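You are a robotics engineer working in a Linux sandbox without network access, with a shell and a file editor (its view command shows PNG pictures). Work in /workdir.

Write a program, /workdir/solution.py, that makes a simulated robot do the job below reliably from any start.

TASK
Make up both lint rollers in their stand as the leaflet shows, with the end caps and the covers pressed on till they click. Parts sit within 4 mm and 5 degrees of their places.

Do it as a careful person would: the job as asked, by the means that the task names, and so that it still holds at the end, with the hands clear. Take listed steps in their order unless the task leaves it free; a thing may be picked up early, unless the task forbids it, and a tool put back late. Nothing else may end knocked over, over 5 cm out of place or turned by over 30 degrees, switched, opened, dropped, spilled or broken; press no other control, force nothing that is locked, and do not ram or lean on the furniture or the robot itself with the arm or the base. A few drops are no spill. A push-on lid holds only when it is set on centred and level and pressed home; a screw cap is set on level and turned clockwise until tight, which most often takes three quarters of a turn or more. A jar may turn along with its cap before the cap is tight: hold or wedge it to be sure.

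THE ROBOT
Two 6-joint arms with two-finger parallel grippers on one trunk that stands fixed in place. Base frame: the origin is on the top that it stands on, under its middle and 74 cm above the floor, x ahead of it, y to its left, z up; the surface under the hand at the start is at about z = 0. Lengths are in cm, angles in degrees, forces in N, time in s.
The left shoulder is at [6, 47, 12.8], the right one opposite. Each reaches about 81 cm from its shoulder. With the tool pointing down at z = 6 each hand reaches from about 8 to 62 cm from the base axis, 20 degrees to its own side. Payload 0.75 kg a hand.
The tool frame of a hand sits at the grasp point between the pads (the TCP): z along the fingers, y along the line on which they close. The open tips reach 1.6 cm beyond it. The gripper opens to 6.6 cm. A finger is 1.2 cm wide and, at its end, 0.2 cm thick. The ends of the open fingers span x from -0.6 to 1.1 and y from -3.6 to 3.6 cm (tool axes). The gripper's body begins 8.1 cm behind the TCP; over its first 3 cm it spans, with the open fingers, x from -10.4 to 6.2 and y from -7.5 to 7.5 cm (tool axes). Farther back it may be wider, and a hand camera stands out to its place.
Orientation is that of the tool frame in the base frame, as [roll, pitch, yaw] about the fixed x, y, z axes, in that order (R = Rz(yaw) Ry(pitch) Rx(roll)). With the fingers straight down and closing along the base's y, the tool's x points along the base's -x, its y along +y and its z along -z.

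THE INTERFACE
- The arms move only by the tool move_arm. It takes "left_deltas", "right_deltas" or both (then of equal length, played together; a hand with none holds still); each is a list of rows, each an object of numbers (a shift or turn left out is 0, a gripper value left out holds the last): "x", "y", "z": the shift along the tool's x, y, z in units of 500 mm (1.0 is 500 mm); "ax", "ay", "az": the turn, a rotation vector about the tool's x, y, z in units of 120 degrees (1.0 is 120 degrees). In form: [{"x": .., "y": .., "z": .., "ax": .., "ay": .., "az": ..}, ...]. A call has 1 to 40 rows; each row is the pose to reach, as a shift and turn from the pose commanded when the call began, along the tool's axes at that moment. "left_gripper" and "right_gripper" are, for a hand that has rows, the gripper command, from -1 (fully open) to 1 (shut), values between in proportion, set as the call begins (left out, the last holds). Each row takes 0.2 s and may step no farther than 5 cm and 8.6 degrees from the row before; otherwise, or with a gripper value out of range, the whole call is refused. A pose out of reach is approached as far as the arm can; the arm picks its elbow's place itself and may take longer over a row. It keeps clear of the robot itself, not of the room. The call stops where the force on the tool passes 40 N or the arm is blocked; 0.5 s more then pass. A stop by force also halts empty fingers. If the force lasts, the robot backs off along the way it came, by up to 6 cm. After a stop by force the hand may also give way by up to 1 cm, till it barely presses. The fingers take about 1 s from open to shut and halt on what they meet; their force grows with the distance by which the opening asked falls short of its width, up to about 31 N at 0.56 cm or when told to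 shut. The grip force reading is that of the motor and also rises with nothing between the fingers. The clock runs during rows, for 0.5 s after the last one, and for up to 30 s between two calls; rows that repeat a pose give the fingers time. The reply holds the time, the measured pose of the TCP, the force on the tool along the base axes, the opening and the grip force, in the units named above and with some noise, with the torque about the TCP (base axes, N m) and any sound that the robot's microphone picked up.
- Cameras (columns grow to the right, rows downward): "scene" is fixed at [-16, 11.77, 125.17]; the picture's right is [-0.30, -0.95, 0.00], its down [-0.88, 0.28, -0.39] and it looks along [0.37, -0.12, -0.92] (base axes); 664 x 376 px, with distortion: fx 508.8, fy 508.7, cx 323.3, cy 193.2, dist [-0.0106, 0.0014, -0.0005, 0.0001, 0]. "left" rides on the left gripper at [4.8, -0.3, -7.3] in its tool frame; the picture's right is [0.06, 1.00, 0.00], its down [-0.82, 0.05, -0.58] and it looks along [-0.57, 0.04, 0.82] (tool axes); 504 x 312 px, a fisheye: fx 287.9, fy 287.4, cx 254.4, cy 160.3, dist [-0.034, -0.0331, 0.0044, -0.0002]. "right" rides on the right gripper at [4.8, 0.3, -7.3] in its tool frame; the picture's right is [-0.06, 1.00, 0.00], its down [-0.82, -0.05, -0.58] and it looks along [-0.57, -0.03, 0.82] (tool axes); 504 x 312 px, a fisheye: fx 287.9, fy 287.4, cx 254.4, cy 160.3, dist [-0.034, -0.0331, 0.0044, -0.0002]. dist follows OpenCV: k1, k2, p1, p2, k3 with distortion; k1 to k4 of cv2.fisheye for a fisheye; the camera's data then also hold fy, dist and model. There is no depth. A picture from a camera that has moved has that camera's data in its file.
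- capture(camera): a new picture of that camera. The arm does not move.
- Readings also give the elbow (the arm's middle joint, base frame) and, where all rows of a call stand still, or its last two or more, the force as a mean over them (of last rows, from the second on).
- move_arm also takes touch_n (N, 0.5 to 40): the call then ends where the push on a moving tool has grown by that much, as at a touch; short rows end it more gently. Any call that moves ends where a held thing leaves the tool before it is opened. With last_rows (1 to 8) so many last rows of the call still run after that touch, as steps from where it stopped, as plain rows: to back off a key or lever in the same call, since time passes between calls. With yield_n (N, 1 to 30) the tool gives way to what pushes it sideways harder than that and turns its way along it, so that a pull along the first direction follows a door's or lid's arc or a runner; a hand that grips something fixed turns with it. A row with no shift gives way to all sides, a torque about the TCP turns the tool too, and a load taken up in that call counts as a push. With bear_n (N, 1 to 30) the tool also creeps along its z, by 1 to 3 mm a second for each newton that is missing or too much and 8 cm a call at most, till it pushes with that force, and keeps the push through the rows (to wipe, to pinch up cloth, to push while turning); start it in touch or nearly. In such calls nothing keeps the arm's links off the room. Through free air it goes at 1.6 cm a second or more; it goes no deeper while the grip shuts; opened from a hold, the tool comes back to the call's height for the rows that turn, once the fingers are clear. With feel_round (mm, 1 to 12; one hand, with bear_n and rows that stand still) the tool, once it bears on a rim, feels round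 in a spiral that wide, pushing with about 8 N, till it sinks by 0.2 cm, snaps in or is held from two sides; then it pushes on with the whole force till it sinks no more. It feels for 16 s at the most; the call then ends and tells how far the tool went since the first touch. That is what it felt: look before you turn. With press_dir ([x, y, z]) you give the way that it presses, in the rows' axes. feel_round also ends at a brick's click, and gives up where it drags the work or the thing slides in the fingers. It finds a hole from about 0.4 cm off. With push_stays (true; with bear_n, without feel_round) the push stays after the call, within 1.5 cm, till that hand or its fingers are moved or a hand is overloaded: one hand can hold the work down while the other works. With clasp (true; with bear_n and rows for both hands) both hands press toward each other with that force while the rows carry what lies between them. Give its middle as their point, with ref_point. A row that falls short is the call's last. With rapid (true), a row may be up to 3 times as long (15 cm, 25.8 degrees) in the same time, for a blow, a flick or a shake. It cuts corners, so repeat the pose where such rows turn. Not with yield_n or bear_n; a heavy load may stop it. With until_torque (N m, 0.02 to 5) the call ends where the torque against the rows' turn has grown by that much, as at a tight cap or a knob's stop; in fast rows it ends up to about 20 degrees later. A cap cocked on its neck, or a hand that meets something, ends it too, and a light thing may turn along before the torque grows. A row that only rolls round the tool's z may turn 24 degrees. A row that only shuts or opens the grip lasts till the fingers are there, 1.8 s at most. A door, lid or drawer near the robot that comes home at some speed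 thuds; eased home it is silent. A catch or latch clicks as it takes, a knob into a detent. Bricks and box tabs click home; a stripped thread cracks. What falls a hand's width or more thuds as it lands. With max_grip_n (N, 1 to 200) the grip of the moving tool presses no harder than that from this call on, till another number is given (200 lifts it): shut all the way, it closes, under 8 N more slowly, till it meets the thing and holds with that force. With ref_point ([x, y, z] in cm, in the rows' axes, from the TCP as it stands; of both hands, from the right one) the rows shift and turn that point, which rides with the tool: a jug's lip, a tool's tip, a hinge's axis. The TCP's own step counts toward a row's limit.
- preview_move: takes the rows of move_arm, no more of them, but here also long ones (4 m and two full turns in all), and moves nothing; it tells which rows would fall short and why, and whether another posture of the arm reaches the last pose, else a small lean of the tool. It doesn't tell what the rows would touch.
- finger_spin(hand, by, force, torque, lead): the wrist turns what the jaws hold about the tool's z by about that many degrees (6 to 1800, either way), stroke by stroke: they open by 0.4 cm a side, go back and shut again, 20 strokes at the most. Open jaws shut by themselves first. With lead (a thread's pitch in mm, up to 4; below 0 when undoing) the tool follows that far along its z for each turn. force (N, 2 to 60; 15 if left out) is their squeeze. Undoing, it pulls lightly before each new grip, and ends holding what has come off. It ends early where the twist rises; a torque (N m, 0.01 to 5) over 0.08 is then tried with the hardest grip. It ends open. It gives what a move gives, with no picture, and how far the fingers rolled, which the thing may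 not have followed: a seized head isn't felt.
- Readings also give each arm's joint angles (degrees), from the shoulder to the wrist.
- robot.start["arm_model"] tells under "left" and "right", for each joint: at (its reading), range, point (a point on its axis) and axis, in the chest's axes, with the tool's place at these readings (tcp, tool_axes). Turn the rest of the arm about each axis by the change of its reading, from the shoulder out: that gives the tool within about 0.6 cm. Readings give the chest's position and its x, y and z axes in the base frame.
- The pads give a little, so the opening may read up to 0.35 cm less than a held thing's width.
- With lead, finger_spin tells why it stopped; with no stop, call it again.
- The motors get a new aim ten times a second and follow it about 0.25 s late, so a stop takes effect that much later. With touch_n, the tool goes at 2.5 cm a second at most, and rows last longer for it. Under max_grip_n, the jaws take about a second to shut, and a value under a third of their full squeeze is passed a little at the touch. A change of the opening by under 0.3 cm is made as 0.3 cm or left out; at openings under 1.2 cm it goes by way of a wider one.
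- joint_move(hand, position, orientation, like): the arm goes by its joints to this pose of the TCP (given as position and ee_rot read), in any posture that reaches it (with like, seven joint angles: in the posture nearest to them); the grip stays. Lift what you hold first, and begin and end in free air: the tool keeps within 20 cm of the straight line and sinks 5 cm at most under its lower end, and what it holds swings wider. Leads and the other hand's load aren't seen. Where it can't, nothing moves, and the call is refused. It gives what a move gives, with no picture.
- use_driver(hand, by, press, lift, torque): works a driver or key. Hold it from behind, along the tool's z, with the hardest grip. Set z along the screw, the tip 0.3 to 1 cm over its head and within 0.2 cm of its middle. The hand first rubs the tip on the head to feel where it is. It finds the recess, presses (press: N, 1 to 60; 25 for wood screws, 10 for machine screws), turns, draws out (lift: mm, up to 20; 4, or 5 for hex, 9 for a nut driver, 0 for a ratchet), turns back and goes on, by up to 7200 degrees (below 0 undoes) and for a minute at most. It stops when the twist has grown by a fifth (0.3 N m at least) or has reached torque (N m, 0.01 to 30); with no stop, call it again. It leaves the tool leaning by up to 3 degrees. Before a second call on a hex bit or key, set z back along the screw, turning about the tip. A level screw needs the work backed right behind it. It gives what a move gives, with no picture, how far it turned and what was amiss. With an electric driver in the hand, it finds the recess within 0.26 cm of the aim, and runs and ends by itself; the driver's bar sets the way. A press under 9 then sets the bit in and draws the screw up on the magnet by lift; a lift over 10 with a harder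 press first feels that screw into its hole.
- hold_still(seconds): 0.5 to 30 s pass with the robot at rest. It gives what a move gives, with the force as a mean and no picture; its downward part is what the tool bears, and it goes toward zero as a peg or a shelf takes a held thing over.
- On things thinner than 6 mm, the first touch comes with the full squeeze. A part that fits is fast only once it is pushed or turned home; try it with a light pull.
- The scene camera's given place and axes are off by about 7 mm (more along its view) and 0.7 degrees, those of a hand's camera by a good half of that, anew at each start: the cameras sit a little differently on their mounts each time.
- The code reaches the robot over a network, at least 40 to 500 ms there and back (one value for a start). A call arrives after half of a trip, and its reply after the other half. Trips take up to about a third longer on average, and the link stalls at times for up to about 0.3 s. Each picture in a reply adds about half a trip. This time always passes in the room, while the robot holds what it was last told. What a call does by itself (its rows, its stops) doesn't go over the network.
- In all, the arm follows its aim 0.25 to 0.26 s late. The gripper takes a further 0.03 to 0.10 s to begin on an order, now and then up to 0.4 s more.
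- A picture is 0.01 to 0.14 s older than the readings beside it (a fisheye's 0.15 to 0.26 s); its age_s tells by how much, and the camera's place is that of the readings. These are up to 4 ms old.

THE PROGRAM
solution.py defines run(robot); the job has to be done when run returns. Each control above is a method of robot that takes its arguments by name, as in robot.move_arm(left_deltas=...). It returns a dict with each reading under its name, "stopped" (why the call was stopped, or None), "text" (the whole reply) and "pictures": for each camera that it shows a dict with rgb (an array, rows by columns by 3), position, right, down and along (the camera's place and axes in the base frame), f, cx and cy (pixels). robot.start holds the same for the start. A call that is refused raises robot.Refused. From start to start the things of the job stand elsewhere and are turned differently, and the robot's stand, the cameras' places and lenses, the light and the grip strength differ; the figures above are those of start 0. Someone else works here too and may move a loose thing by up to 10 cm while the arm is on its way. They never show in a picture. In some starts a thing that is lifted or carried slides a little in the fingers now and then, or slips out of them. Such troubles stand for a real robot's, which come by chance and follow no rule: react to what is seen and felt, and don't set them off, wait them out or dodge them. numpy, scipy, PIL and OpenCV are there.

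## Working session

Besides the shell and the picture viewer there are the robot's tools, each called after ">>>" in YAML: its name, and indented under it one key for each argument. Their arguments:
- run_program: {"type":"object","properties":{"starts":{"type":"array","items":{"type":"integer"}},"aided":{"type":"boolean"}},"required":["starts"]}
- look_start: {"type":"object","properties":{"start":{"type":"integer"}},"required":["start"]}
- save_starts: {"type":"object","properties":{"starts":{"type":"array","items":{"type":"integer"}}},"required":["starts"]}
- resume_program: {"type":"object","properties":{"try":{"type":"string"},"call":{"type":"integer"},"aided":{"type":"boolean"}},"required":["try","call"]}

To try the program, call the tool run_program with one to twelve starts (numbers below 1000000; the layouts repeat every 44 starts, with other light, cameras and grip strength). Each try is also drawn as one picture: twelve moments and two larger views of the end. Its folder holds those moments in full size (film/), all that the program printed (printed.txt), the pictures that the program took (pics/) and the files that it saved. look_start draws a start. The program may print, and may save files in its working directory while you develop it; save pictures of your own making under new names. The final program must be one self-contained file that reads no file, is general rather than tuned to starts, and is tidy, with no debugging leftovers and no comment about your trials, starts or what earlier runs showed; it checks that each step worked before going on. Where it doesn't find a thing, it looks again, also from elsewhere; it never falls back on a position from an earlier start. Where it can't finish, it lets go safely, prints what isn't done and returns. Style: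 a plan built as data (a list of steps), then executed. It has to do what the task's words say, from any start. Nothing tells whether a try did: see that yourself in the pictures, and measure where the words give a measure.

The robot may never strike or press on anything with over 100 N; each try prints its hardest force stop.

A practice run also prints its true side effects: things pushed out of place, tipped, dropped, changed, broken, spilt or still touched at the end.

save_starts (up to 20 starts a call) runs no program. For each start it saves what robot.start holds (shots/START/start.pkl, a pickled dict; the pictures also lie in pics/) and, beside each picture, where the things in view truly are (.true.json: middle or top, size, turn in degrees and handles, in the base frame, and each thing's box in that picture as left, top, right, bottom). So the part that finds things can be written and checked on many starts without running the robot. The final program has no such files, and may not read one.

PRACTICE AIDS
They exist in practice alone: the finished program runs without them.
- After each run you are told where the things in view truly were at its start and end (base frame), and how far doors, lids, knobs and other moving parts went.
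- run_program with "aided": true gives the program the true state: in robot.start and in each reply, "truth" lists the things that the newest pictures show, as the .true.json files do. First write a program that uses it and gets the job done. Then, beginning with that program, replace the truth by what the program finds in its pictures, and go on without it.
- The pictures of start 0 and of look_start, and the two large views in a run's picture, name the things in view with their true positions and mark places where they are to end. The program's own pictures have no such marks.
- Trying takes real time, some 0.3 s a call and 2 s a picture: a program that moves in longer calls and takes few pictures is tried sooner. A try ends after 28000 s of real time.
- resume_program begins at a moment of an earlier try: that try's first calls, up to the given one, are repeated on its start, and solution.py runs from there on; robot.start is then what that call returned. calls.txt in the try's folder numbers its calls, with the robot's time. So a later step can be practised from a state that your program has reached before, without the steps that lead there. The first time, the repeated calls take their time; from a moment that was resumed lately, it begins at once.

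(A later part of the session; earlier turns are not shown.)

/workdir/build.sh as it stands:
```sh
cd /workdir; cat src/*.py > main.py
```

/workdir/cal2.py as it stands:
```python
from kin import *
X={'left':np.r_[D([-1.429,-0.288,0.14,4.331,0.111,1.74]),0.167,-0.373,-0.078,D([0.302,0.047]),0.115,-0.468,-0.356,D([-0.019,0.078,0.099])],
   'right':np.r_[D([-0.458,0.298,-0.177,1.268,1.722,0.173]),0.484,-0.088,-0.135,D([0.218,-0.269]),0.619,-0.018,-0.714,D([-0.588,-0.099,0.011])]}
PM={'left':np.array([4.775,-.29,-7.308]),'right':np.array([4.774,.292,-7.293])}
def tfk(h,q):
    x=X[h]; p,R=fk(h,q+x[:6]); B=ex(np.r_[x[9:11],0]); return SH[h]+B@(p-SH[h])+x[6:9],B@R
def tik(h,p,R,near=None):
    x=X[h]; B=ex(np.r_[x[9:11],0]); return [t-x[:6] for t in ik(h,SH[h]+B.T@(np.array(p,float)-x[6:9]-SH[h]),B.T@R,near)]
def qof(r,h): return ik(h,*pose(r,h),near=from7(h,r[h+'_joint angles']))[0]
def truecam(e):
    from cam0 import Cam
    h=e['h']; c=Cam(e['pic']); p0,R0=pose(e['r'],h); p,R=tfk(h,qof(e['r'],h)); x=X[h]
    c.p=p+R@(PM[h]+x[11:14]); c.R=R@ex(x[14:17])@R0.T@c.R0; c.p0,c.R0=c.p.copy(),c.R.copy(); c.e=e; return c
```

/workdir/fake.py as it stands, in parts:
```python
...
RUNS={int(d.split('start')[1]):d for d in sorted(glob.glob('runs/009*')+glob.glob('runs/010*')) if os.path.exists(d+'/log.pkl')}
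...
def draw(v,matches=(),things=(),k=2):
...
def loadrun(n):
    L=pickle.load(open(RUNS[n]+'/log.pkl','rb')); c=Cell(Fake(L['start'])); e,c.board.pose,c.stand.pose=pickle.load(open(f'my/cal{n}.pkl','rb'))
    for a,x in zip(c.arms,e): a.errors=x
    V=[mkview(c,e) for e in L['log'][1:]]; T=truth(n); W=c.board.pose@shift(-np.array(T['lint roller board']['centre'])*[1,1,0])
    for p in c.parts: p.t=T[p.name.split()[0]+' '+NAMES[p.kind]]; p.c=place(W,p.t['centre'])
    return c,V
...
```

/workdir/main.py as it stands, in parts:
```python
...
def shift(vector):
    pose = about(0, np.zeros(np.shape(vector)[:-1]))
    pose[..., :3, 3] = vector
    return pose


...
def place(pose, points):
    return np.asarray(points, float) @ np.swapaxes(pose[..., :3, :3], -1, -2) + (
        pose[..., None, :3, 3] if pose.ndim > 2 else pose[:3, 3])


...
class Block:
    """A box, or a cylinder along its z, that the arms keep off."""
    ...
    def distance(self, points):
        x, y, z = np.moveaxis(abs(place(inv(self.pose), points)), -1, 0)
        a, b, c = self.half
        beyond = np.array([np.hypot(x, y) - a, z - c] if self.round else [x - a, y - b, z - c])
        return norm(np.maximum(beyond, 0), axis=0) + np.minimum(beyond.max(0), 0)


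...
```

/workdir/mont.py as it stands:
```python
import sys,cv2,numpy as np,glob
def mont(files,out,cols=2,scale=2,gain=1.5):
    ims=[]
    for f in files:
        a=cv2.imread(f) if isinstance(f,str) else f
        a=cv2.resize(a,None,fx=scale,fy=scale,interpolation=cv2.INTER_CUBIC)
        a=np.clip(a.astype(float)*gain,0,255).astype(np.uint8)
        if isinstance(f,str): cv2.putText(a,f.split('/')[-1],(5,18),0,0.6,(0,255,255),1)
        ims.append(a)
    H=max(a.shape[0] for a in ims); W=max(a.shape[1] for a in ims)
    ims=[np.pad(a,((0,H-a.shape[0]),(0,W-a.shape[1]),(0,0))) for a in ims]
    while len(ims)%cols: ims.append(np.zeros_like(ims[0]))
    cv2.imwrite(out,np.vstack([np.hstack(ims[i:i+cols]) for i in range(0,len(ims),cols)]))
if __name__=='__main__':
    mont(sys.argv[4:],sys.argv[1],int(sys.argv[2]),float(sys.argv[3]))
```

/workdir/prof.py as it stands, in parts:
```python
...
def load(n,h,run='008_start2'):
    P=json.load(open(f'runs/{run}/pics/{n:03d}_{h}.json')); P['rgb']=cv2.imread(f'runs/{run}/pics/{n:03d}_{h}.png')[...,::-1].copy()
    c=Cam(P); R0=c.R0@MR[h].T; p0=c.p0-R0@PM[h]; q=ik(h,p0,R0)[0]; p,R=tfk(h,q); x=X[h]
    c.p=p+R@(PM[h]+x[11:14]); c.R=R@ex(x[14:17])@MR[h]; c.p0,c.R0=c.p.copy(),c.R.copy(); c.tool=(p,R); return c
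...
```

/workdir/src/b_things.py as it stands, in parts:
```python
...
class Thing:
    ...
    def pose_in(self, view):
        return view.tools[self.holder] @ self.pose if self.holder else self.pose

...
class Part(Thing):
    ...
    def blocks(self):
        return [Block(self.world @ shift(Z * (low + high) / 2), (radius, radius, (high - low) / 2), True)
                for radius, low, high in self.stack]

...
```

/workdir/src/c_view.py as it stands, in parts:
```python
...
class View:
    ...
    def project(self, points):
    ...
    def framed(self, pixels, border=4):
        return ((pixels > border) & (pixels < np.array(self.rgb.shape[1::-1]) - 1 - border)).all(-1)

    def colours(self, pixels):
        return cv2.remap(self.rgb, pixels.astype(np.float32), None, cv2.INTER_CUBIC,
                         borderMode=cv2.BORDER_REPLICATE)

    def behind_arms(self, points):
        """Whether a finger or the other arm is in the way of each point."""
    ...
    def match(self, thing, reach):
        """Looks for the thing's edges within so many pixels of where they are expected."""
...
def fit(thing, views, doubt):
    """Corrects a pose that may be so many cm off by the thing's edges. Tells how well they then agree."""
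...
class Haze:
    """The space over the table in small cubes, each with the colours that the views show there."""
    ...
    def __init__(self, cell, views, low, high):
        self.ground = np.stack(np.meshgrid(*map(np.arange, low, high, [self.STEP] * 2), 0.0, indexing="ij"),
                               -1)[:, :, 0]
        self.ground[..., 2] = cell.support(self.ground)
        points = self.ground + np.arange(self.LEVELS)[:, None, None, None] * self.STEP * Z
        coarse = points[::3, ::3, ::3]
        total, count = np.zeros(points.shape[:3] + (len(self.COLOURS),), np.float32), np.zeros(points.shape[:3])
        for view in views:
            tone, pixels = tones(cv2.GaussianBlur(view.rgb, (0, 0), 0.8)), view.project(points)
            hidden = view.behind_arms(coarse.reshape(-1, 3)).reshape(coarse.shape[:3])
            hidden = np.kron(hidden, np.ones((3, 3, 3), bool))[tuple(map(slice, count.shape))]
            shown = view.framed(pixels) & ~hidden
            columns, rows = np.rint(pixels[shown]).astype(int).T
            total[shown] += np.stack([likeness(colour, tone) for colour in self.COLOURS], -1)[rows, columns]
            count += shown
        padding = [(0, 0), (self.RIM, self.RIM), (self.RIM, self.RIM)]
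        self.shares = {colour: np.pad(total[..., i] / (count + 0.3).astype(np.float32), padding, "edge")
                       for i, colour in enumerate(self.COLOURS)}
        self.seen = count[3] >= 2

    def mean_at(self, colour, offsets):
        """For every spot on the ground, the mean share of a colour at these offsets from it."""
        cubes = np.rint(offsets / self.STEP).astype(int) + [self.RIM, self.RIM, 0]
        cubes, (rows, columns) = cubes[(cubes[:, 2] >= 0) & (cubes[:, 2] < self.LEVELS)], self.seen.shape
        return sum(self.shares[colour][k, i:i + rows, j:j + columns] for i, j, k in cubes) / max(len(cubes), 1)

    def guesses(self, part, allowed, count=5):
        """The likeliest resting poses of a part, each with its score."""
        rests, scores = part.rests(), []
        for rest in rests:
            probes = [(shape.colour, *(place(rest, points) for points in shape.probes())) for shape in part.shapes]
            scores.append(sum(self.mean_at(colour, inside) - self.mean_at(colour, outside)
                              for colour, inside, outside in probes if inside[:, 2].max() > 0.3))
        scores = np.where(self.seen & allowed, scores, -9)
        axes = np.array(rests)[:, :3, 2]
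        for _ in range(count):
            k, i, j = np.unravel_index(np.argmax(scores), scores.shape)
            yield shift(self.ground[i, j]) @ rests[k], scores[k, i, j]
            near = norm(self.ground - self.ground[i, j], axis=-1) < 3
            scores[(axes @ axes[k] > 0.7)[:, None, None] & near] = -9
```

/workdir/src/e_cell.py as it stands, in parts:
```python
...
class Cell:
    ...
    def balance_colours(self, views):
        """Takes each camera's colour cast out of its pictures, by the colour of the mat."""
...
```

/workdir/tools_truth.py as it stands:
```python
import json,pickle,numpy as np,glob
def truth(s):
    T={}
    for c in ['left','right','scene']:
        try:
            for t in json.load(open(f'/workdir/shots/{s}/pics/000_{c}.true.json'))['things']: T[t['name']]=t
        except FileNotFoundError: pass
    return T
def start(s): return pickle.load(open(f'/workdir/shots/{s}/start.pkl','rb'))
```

```bash
cd /workdir; python3 - <<'E'
s=open('/workdir/src/c_view.py').read()
a=s.index('    def guesses(self')
s=s[:a]+'''    def claim(self, blocks):
        """Marks the cubes that something known fills."""
        inner = self.shares["taken"][:, self.RIM:-self.RIM, self.RIM:-self.RIM]
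        for block in blocks:
            inner[block.distance(self.points) < 0.3] = 1

    def guesses(self, part):
        """The likeliest resting poses of a part: the best few upright ones and the best few lying ones."""
        rests, scores = np.array(part.rests()), []
        for rest in rests:
            probes = [(shape.colour, *(place(rest, points) for points in shape.probes())) for shape in part.shapes]
            scores.append(sum(self.mean_at(colour, inside) - self.mean_at(colour, outside)
                              - 3 * self.mean_at("taken", inside) for colour, inside, outside in probes))
        scores, axes = np.where(self.seen, scores, 0), rests[:, :3, 2]
        for family, count in ((axes[:, 2] > 0.5, 3), (axes[:, 2] < 0.5, 5 if part.kind == "cover" else 3)):
            for _ in range(count):
                k, i, j = np.unravel_index(np.argmax(scores * family[:, None, None]), scores.shape)
                if family[k] and scores[k, i, j] > 0.15:
                    yield shift(self.ground[i, j]) @ rests[k], scores[k, i, j]
                    near = norm(self.ground - self.ground[i, j], axis=-1) < 2.5
                    scores[(axes @ axes[k] > 0.85)[:, None, None] & near] = 0
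'''+s[s.index('\n',s.index('scores[(axes @ axes[k] > 0.7)'))+1:]
s=s.replace("points = self.ground + np.arange(self.LEVELS)","self.points = points = self.ground + np.arange(self.LEVELS)")
s=s.replace('''        self.seen = count[3] >= 2''','''        self.shares["taken"] = np.zeros_like(self.shares["core"])
        self.seen = count[3] >= 2''')
open('/workdir/src/c_view.py','w').write(s)
E
sh build.sh
cat > t4.py <<'E'
from fake import *
for n in map(int,sys.argv[1:]) if sys.argv[1:] else RUNS:
    c,V=loadrun(n); c.balance_colours(V); t=time.time(); H=Haze(c,V,(0,-54),(c.board.pose[0,3]+21,46)); print('start',n,'haze %.1f'%(time.time()-t))
    H.claim([Block(c.stand.pose,(5,10,6))])
    for kind in ('handle','cover','roll','cap'):
      for p in [p for p in c.parts[::-1] if p.kind==kind]:
        t=time.time(); R=[]
        for pose,sc in H.guesses(p):
            p.pose=pose; mid=place(pose,p.length/2*Z)
            W=[v for v in V if v.framed(v.project(mid),15) and not v.behind_arms(mid[None])[0]]; W.sort(key=lambda v:norm(v.eye-mid)); W=W[:6]
            q=fit(p,W,.8) if W else 0; R.append((q,sc,p.pose,len(W)))
        q,sc,p.pose,k=max(R,key=lambda r:r[0]+.3*r[1]); H.claim(p.blocks()); err=place(p.pose,p.length/2*Z)-p.c
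        if norm(err)>.3 or kind in('cover','roll') or q<.65: print('  %-13s'%p.name,' '.join('%.2f/%.2f'%r[:2] for r in R),k,'err',err,'BAD' if norm(err)>.3 else '')
    pickle.dump({p.name:p.pose for p in c.parts},open(f'my/parts{n}.pkl','wb'))
E
python3 t4.py
```

```text
start 11 haze 3.5
  large cover   0.28/0.45 0.33/0.43 0.09/0.42 0.08/0.39 0.02/0.38 6 err [ 0.   -0.06 -0.05] 
  small cover   0.49/0.56 0.03/0.47 0.02/0.45 0.32/0.45 0.22/0.44 6 err [-0.13  0.01 -0.05] 
  large roll    0.18/0.48 0.20/0.46 0.02/0.32 0.74/0.68 0.50/0.51 0.17/0.51 3 err [-0.05 -0.09  0.12] 
  small roll    0.60/0.39 0.06/0.37 0.20/0.34 0.37/0.46 0.30/0.43 0.23/0.40 6 err [-0.04 -0.13 -0.02] 
start 12 haze 3.5
  large cover   0.06/0.56 0.09/0.52 0.09/0.48 0.12/0.41 0.20/0.41 6 err [ 3.09  2.26 -0.07] BAD
  small cover   0.58/0.68 0.42/0.57 0.22/0.50 0.04/0.50 0.05/0.50 6 err [-0.05 -0.09 -0.02] 
  large roll    0.76/0.41 0.18/0.34 0.19/0.29 0.13/0.48 0.26/0.43 0.17/0.35 6 err [-0.02 -0.08 -0.07] 
  small roll    0.66/0.43 0.25/0.33 0.19/0.31 0.33/0.50 0.37/0.47 0.11/0.33 6 err [-0.01 -0.09 -0.02] 
start 15 haze 3.0
  large cover   0.46/0.59 0.51/0.48 0.31/0.46 0.34/0.46 0.30/0.42 6 err [-0.03 -0.03  0.07] 
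  small cover   0.61/0.64 0.35/0.59 0.04/0.57 0.04/0.57 0.19/0.54 6 err [ 0.06 -0.   -0.04] 
  large roll    0.13/0.52 0.11/0.49 0.64/0.38 0.20/0.85 0.23/0.83 0.21/0.43 6 err [-0.03 -0.03 -0.04] 
  small roll    0.15/0.49 0.13/0.42 0.07/0.36 0.61/0.99 0.61/0.92 0.28/0.52 6 err [0.03 0.   0.  ] 
start 22 haze 3.5
  large cover   0.46/0.57 0.05/0.52 0.03/0.50 0.09/0.49 0.04/0.47 6 err [-0.   -0.05 -0.03] 
  small cover   0.60/0.89 0.12/0.64 0.30/0.58 0.10/0.57 0.05/0.56 6 err [-0.05 -0.07 -0.05] 
  large roll    0.11/0.48 0.14/0.47 0.12/0.41 0.71/1.00 0.71/0.98 0.37/0.49 6 err [-0.08  0.06 -0.03] 
  small roll    0.73/0.39 0.05/0.37 0.30/0.34 0.33/0.48 0.27/0.42 0.10/0.37 6 err [-0.01  0.03 -0.09] 
start 24 haze 3.4
  large cover   0.39/0.57 0.15/0.46 0.03/0.45 0.21/0.44 0.05/0.43 6 err [-0.04  0.03  0.06] 
  small cover   0.46/0.73 0.42/0.63 0.32/0.60 0.23/0.54 0.04/0.53 6 err [-0.09 -0.04 -0.01] 
  large roll    0.74/0.57 0.20/0.31 0.26/0.30 0.10/0.50 0.23/0.46 0.15/0.34 6 err [-0.05 -0.02 -0.1 ] 
  small roll    0.70/0.45 0.32/0.29 0.15/0.27 0.22/0.47 0.27/0.41 0.13/0.39 6 err [-0.04 -0.03 -0.15] 
start 35 haze 3.2
  large cover   0.35/0.47 0.15/0.40 0.18/0.40 0.07/0.39 0.07/0.39 6 err [ 0.12  0.02 -0.21] 
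  small cover   0.54/0.67 0.40/0.53 0.24/0.50 0.19/0.50 0.21/0.50 6 err [ 0.04 -0.03 -0.04] 
  large roll    0.75/0.38 0.22/0.31 0.20/0.28 0.15/0.47 0.31/0.46 0.10/0.31 6 err [ 0.01 -0.02 -0.1 ] 
  small roll    0.06/0.46 0.53/0.44 0.24/0.36 0.32/0.49 0.35/0.45 0.31/0.35 1 err [ 12.03 -19.09  -1.51] BAD
start 39 haze 3.7
  large cover   0.11/0.48 0.36/0.48 0.04/0.47 0.07/0.46 0.07/0.45 6 err [-0.08 -0.1  -0.11] 
  small cover   0.49/0.90 0.40/0.63 0.04/0.58 0.06/0.57 0.06/0.57 6 err [-0.1   0.01  0.04] 
  large roll    0.76/0.46 0.15/0.43 0.12/0.42 0.29/0.76 0.28/0.72 0.13/0.49 6 err [-0.06  0.02  0.05] 
  small roll    0.16/0.51 0.07/0.51 0.17/0.47 0.59/0.96 0.58/0.89 0.26/0.48 6 err [-0.05 -0.04  0.05] 
start 40 haze 3.6
  large cover   0.29/0.51 0.12/0.47 0.11/0.47 0.09/0.46 0.24/0.44 6 err [ 0.03  0.01 -0.02] 
  small cover   0.52/0.60 0.18/0.60 0.28/0.54 0.17/0.51 0.04/0.46 6 err [-0.05 -0.03 -0.06] 
  large roll    0.73/0.67 0.17/0.43 0.20/0.29 0.16/0.40 0.32/0.33 0.17/0.33 6 err [-0.05  0.01 -0.12] 
  small roll    0.57/0.51 0.27/0.29 0.16/0.27 0.35/0.46 0.19/0.32 0.33/0.30 6 err [-0.08 -0.   -0.06] 
  small cap     0.62/0.49 0.05/0.19 0.06/0.18 0.41/0.56 0.52/0.56 0.63/0.55 6 err [-0.16  0.04 -0.13] 
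start 43 haze 3.4
  large cover   0.03/0.48 0.03/0.45 0.06/0.44 0.20/0.42 0.05/0.40 6 err [ 0.41  0.17 -0.53] BAD
  small cover   0.52/0.63 0.17/0.52 0.05/0.51 0.14/0.50 0.27/0.50 6 err [-0.03 -0.21 -0.06] 
  large roll    0.75/0.54 0.19/0.34 0.09/0.27 0.27/0.47 0.35/0.42 0.09/0.40 6 err [-0.01 -0.1  -0.  ] 
  small roll    0.60/0.48 0.14/0.29 0.20/0.27 0.38/0.48 0.30/0.48 0.08/0.32 6 err [-0.02 -0.08 -0.02] 
  small cap     0.60/0.63 0.08/0.17 0.54/0.69 0.49/0.68 0.50/0.67 6 err [ 0.06 -0.03 -0.1 ] 
start 8 haze 3.6
  large cover   0.02/0.45 0.03/0.44 0.06/0.44 0.03/0.44 0.02/0.44 6 err [ 6.48 -4.41 -0.68] BAD
  small cover   0.17/0.68 0.51/0.55 0.17/0.51 0.11/0.50 0.33/0.46 6 err [ 0.01 -0.08 -0.06] 
  large roll    0.72/0.39 0.24/0.34 0.17/0.29 0.16/0.48 0.34/0.47 0.30/0.29 6 err [-0.03 -0.04  0.01] 
  small roll    0.69/0.35 0.14/0.34 0.17/0.33 0.36/0.53 0.31/0.46 0.09/0.42 6 err [-0.01 -0.03 -0.15] 
```

```bash
cd /workdir; cat > t5.py <<'E'
from fake import *
import prof
class Cw:
    def __init__(s,v): s.v=v; s.p=v.eye
    def proj(s,P): return s.v.project(P)
    def at(s,u): return s.v.colours(u)
def parts(n):
    c,V=loadrun(n); c.balance_colours(V); P=pickle.load(open(f'my/parts{n}.pkl','rb'))
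    for p in c.parts: p.pose=P[p.name]
    return c,V,{p.name:p for p in c.parts}
def seen(p,V,k=6,border=15):
    mid=place(p.pose,p.length/2*Z); W=[v for v in V if v.framed(v.project(mid),border) and not v.behind_arms(mid[None])[0]]; W.sort(key=lambda v:norm(v.eye-mid)); return W[:k]
def crop(v,p,size=70,k=4,over=True):
    m=v.match(p,3); im=draw(v,[m] if over else [],k=k); u=(v.project(place(p.pose_in(v),p.length/2*Z))*k).astype(int); s=size*k
    im=np.pad(im,((s,s),(s,s),(0,0))); return im[u[1]:u[1]+2*s,u[0]:u[0]+2*s]
if __name__=='__main__':
    ims=[]
    for n,name in ((22,'large cover'),(39,'large cover'),(22,'small cover')):
        c,V,P=parts(n); ims+=[crop(v,P[name],66,3) for v in seen(P[name],V,5)]
    mont(ims,'my/a.png',5,1,1.1)
E
python3 t5.py
```

```text
(no output)
```

View /workdir/my/a.png

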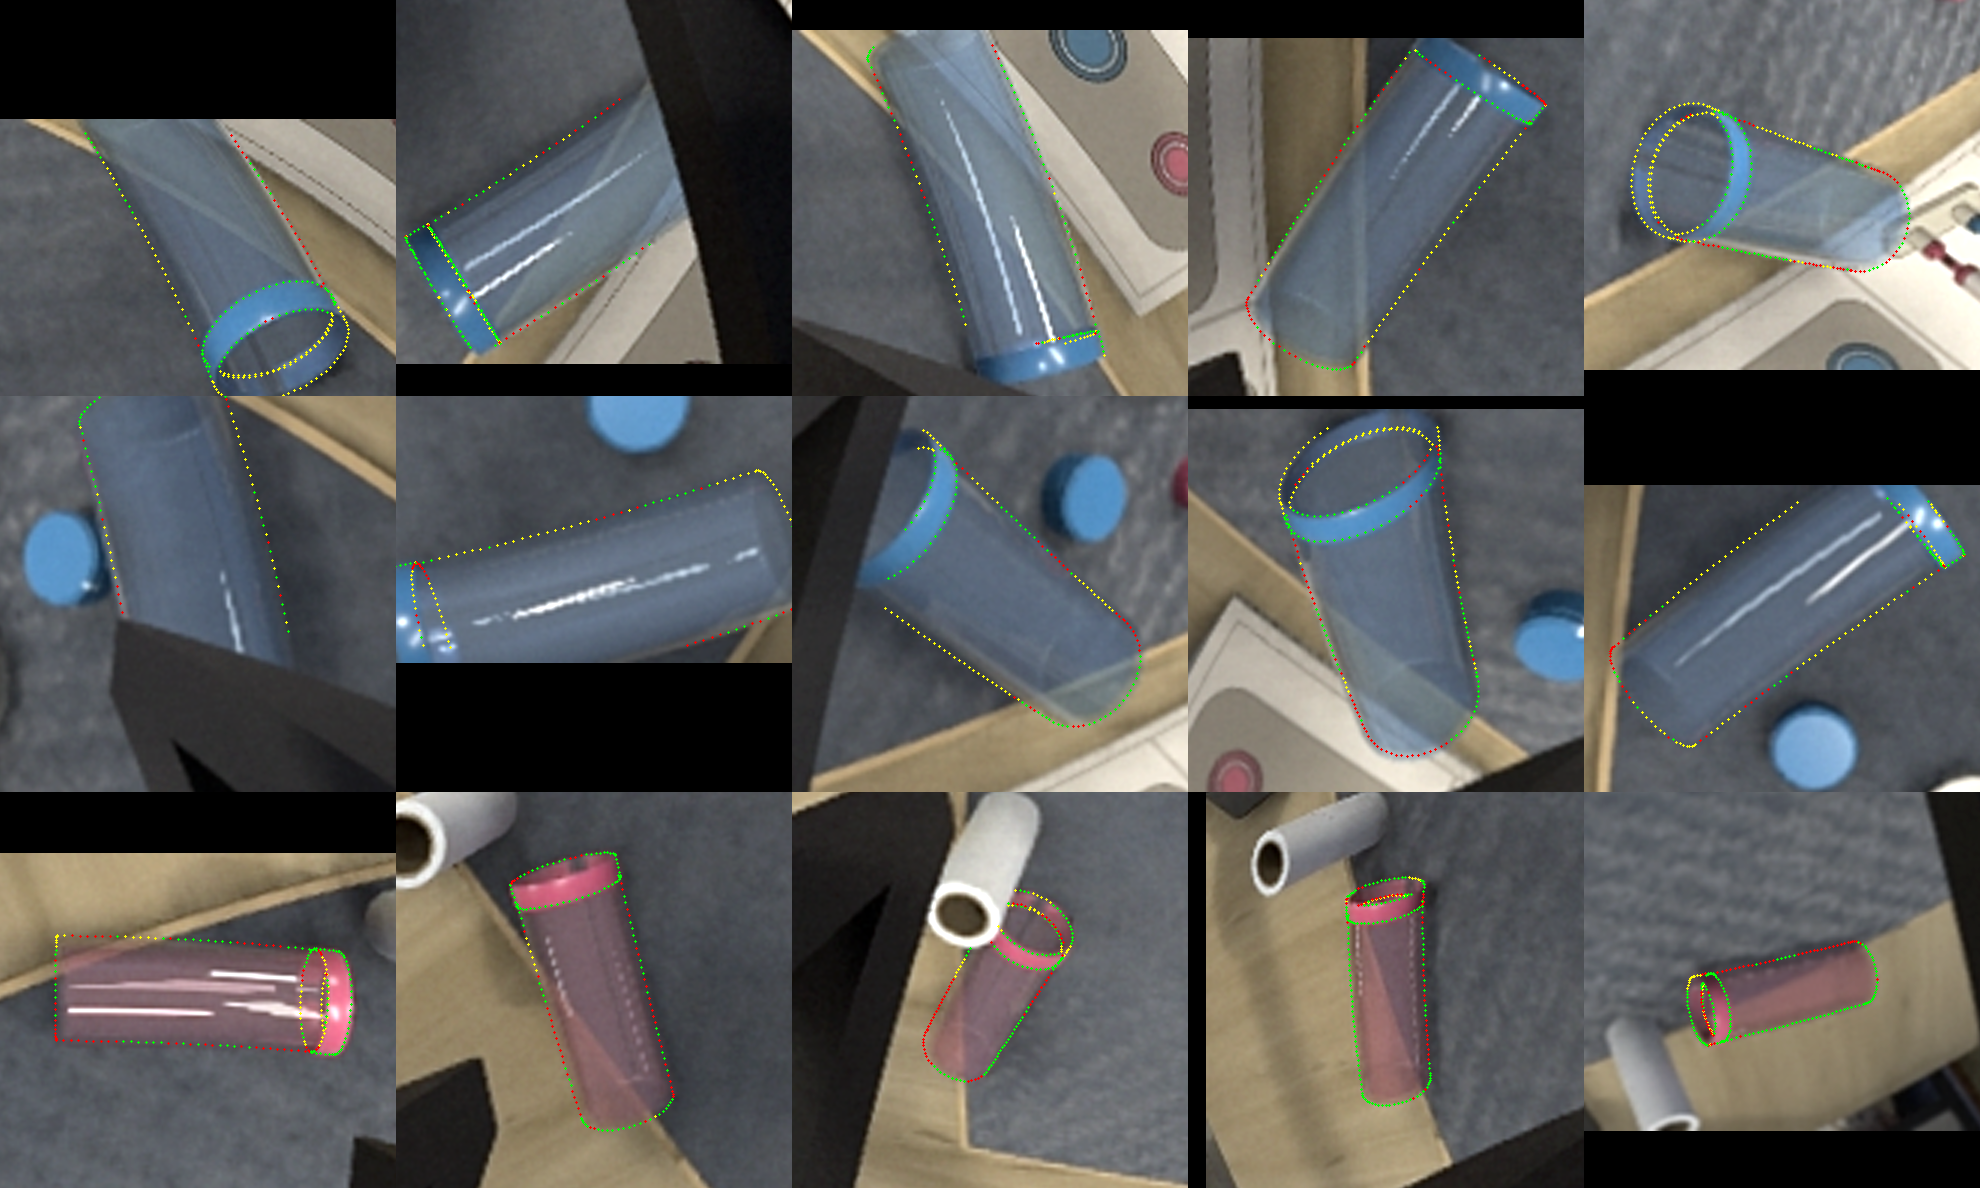

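```bash
cd /workdir && ls && wc -l src/*.py && cat build.sh && cat src/a_geom.py
```

```text
__pycache__
build.sh
cal2.pkl
cal2.py
cam0.py
col.py
design.py
fake.py
fr.py
fr2.py
g.npy
kin.py
main.py
mont.py
my
off1.py
off2.py
off3.py
off4.py
pics
prof.py
prof2.py
runs
shots
solution.py
src
start0
t1.py
t2.py
t3.py
t4.py
t5.py
tools_truth.py
  168 src/a_geom.py
  166 src/b_things.py
  267 src/c_view.py
  188 src/d_arm.py
   89 src/e_cell.py
  878 total
cd /workdir; cat src/*.py > main.py
"""Makes up two lint rollers in their stand: handles, sticky rolls, end caps, covers.

Both arms are first calibrated against the work mat and the stand. Then one hand takes
each part while the camera of the other measures it against the place where it belongs.
Lengths are in cm; poses are 4 x 4 matrices in the base frame.
"""
import itertools
import warnings
from dataclasses import dataclass, field

import cv2
import numpy as np
from numpy.linalg import inv, norm
from scipy.optimize import least_squares
from scipy.spatial import ConvexHull
from scipy.spatial.transform import Rotation

X, Y, Z = np.eye(3)
rad, deg = np.radians, np.degrees


class Trouble(Exception):
    """A step did not go as it should."""


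# ---------------------------------------------------------------- geometry

def about(axis, angle):
    """Turn(s) about coordinate axis 0, 1 or 2."""
    i, j = (axis + 1) % 3, (axis + 2) % 3
    pose = np.zeros(np.shape(angle) + (4, 4))
    pose[..., axis, axis] = pose[..., 3, 3] = 1
    pose[..., i, i] = pose[..., j, j] = np.cos(angle)
    pose[..., j, i], pose[..., i, j] = np.sin(angle), -np.sin(angle)
    return pose


def shift(vector):
    pose = about(0, np.zeros(np.shape(vector)[:-1]))
    pose[..., :3, 3] = vector
    return pose


def twist(six):
    """Pose from a shift and a rotation vector."""
    pose = shift(six[:3])
    pose[:3, :3] = cv2.Rodrigues(np.array(six[3:], float))[0]
    return pose


def untwist(pose):
    return np.r_[pose[:3, 3], Rotation.from_matrix(pose[:3, :3]).as_rotvec()]


def place(pose, points):
    return np.asarray(points, float) @ np.swapaxes(pose[..., :3, :3], -1, -2) + (
        pose[..., None, :3, 3] if pose.ndim > 2 else pose[:3, 3])


def gap(start, end):
    """Shift and turn, along the base axes, that take one pose to another."""
    return np.r_[end[:3, 3] - start[:3, 3], untwist(end @ inv(start))[3:]]


def moved(pose, six):
    """A pose shifted, and turned about its own origin, along the base axes."""
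    return shift(pose[:3, 3]) @ twist(six) @ shift(-pose[:3, 3]) @ pose


def aimed(azimuth, pitch, roll=0):
    """Tool axes pointing to an azimuth, so far below level; at roll 0 the camera is underneath."""
    return about(2, rad(azimuth)) @ about(1, rad(90 + np.asarray(pitch))) @ about(2, rad(roll))


def unit(vectors):
    return vectors / (norm(vectors, axis=-1, keepdims=True) + 1e-12)


def ring(count):
    angles = np.arange(count) * 2 * np.pi / count
    return np.c_[np.cos(angles), np.sin(angles), np.zeros(count)]


def ramp(value, low, high):
    return np.clip((value - low) / (high - low), 0, 1)


# ---------------------------------------------------------------- the robot's build

SHOULDERS = {"left": (6, 47, 12.8), "right": (6, -47, 12.8)}
UPPER_ARM, FOREARM, HAND = np.array([5.955, 0, 30]), 30, 19.98
JOINT_RANGE = rad([[-160, -95, 25, -165, -98, -165], [160, 64, 165, 165, 112, 165]])
JOINT_LEVERS = np.array([50, 50, 45, 14, 24, 12])
FULL_OPENING = 6.6
# A finger in sections: z, least and most x, inner and outer y beyond half the opening.
FINGER = np.array([[1.6, -0.35, 0.8, 0, 0.25], [-4, -2.6, 2.6, 0.5, 2.6],
                   [-5.5, -3.1, 3.2, 0.65, 2.8], [-8.1, -2.3, 2.3, 0.7, 2.8]])
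# Balls (x, y, z, radius) that hold the rest of the hand, the forearm and the upper arm.
HAND_BALLS = np.array([[x, y, -9.4, 1.8] for x in (-1.1, 1.1) for y in np.linspace(-6.5, 6.5, 6)]
                      + [[5.3, 0, -8.3, 1.3], [3.3, 0, -9.2, 1], [-9, 0, -12, 3.2], [-5, 0, -13, 2.2],
                         [0, 0, -12.5, 3.5], [0, 0, -16, 3.8], [0, 0, -20, 3.8]])
FOREARM_BALLS = np.array([[0, 0, z, 3.6] for z in np.linspace(0, 26, 7)])
UPPER_BALLS = np.array([[0, 0, z, 4.5] for z in np.linspace(9, 30, 4)])


def links(joints):
    """Poses of upper arm, forearm and tool, from the shoulder."""
    q = np.moveaxis(joints, -1, 0)
    upper = about(2, q[0]) @ about(1, q[1])
    fore = upper @ shift(UPPER_ARM) @ about(1, q[2])
    wrist = fore @ shift(FOREARM * Z) @ about(2, q[3]) @ about(1, q[4]) @ about(2, q[5])
    return upper, fore, wrist @ shift(HAND * Z)


def postures(tool):
    """Joint angles for tool pose(s), for both bends of the wrist; NaN out of reach."""
    x, y, z = np.moveaxis(tool[..., :3, 3] - HAND * tool[..., :3, 2], -1, 0)
    upper, crank = norm(UPPER_ARM), np.arctan2(UPPER_ARM[0], UPPER_ARM[2])
    cosine = (x * x + y * y + z * z - upper ** 2 - FOREARM ** 2) / (2 * upper * FOREARM)
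    bend = np.arccos(np.where(abs(cosine) < 1, cosine, np.nan))
    waist, elbow = np.arctan2(y, x), bend + crank
    shoulder = (np.arctan2(np.hypot(x, y), z) - crank
                - np.arctan2(FOREARM * np.sin(bend), upper + FOREARM * cosine))
    m = about(1, -shoulder - elbow) @ about(2, -waist) @ tool
    return np.array([np.stack([waist, shoulder, elbow, np.arctan2(s * m[..., 1, 2], s * m[..., 0, 2]),
                               s * np.arccos(np.clip(m[..., 2, 2], -1, 1)),
                               np.arctan2(s * m[..., 2, 1], -s * m[..., 2, 0])], -1) for s in (1, -1)])


def finger_corners(opening, side):
    return np.array([[x, side * (opening / 2 + y), row[0]]
                     for row in FINGER for x in row[1:3] for y in row[3:]])


def finger_balls(opening):
    """Balls along both edges of both fingers, from the tips back."""
    balls = []
    for z in (1.4, 0.7, -0.1, -1.1, -2.4, -4, -5.5, -7.2):
        x0, x1, y0, y1 = (np.interp(-z, -FINGER[:, 0], column) for column in FINGER.T[1:])
        radius = (y1 - y0) / 2 + 0.05
        balls += [[x, side * (opening + y0 + y1) / 2, z, radius]
                  for x in (x0 + 0.8 * radius, x1 - 0.8 * radius) for side in (1, -1)]
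    return np.array(balls)


def placed_balls(pose, balls):
    centres = place(pose, balls[:, :3])
    return np.concatenate([centres, np.broadcast_to(balls[:, 3:], centres.shape[:-1] + (1,))], -1)


def ball_gaps(balls, others):
    """For each ball, its distance from the nearest of the others."""
    apart = norm(balls[..., :, None, :3] - others[..., None, :, :3], axis=-1)
    return (apart - others[..., None, :, 3]).min(-1) - balls[..., 3]


@dataclass
class Block:
    """A box, or a cylinder along its z, that the arms keep off."""
    pose: np.ndarray
    half: tuple
    round: bool = False

    def distance(self, points):
        x, y, z = np.moveaxis(abs(place(inv(self.pose), points)), -1, 0)
        a, b, c = self.half
        beyond = np.array([np.hypot(x, y) - a, z - c] if self.round else [x - a, y - b, z - c])
        return norm(np.maximum(beyond, 0), axis=0) + np.minimum(beyond.max(0), 0)
```

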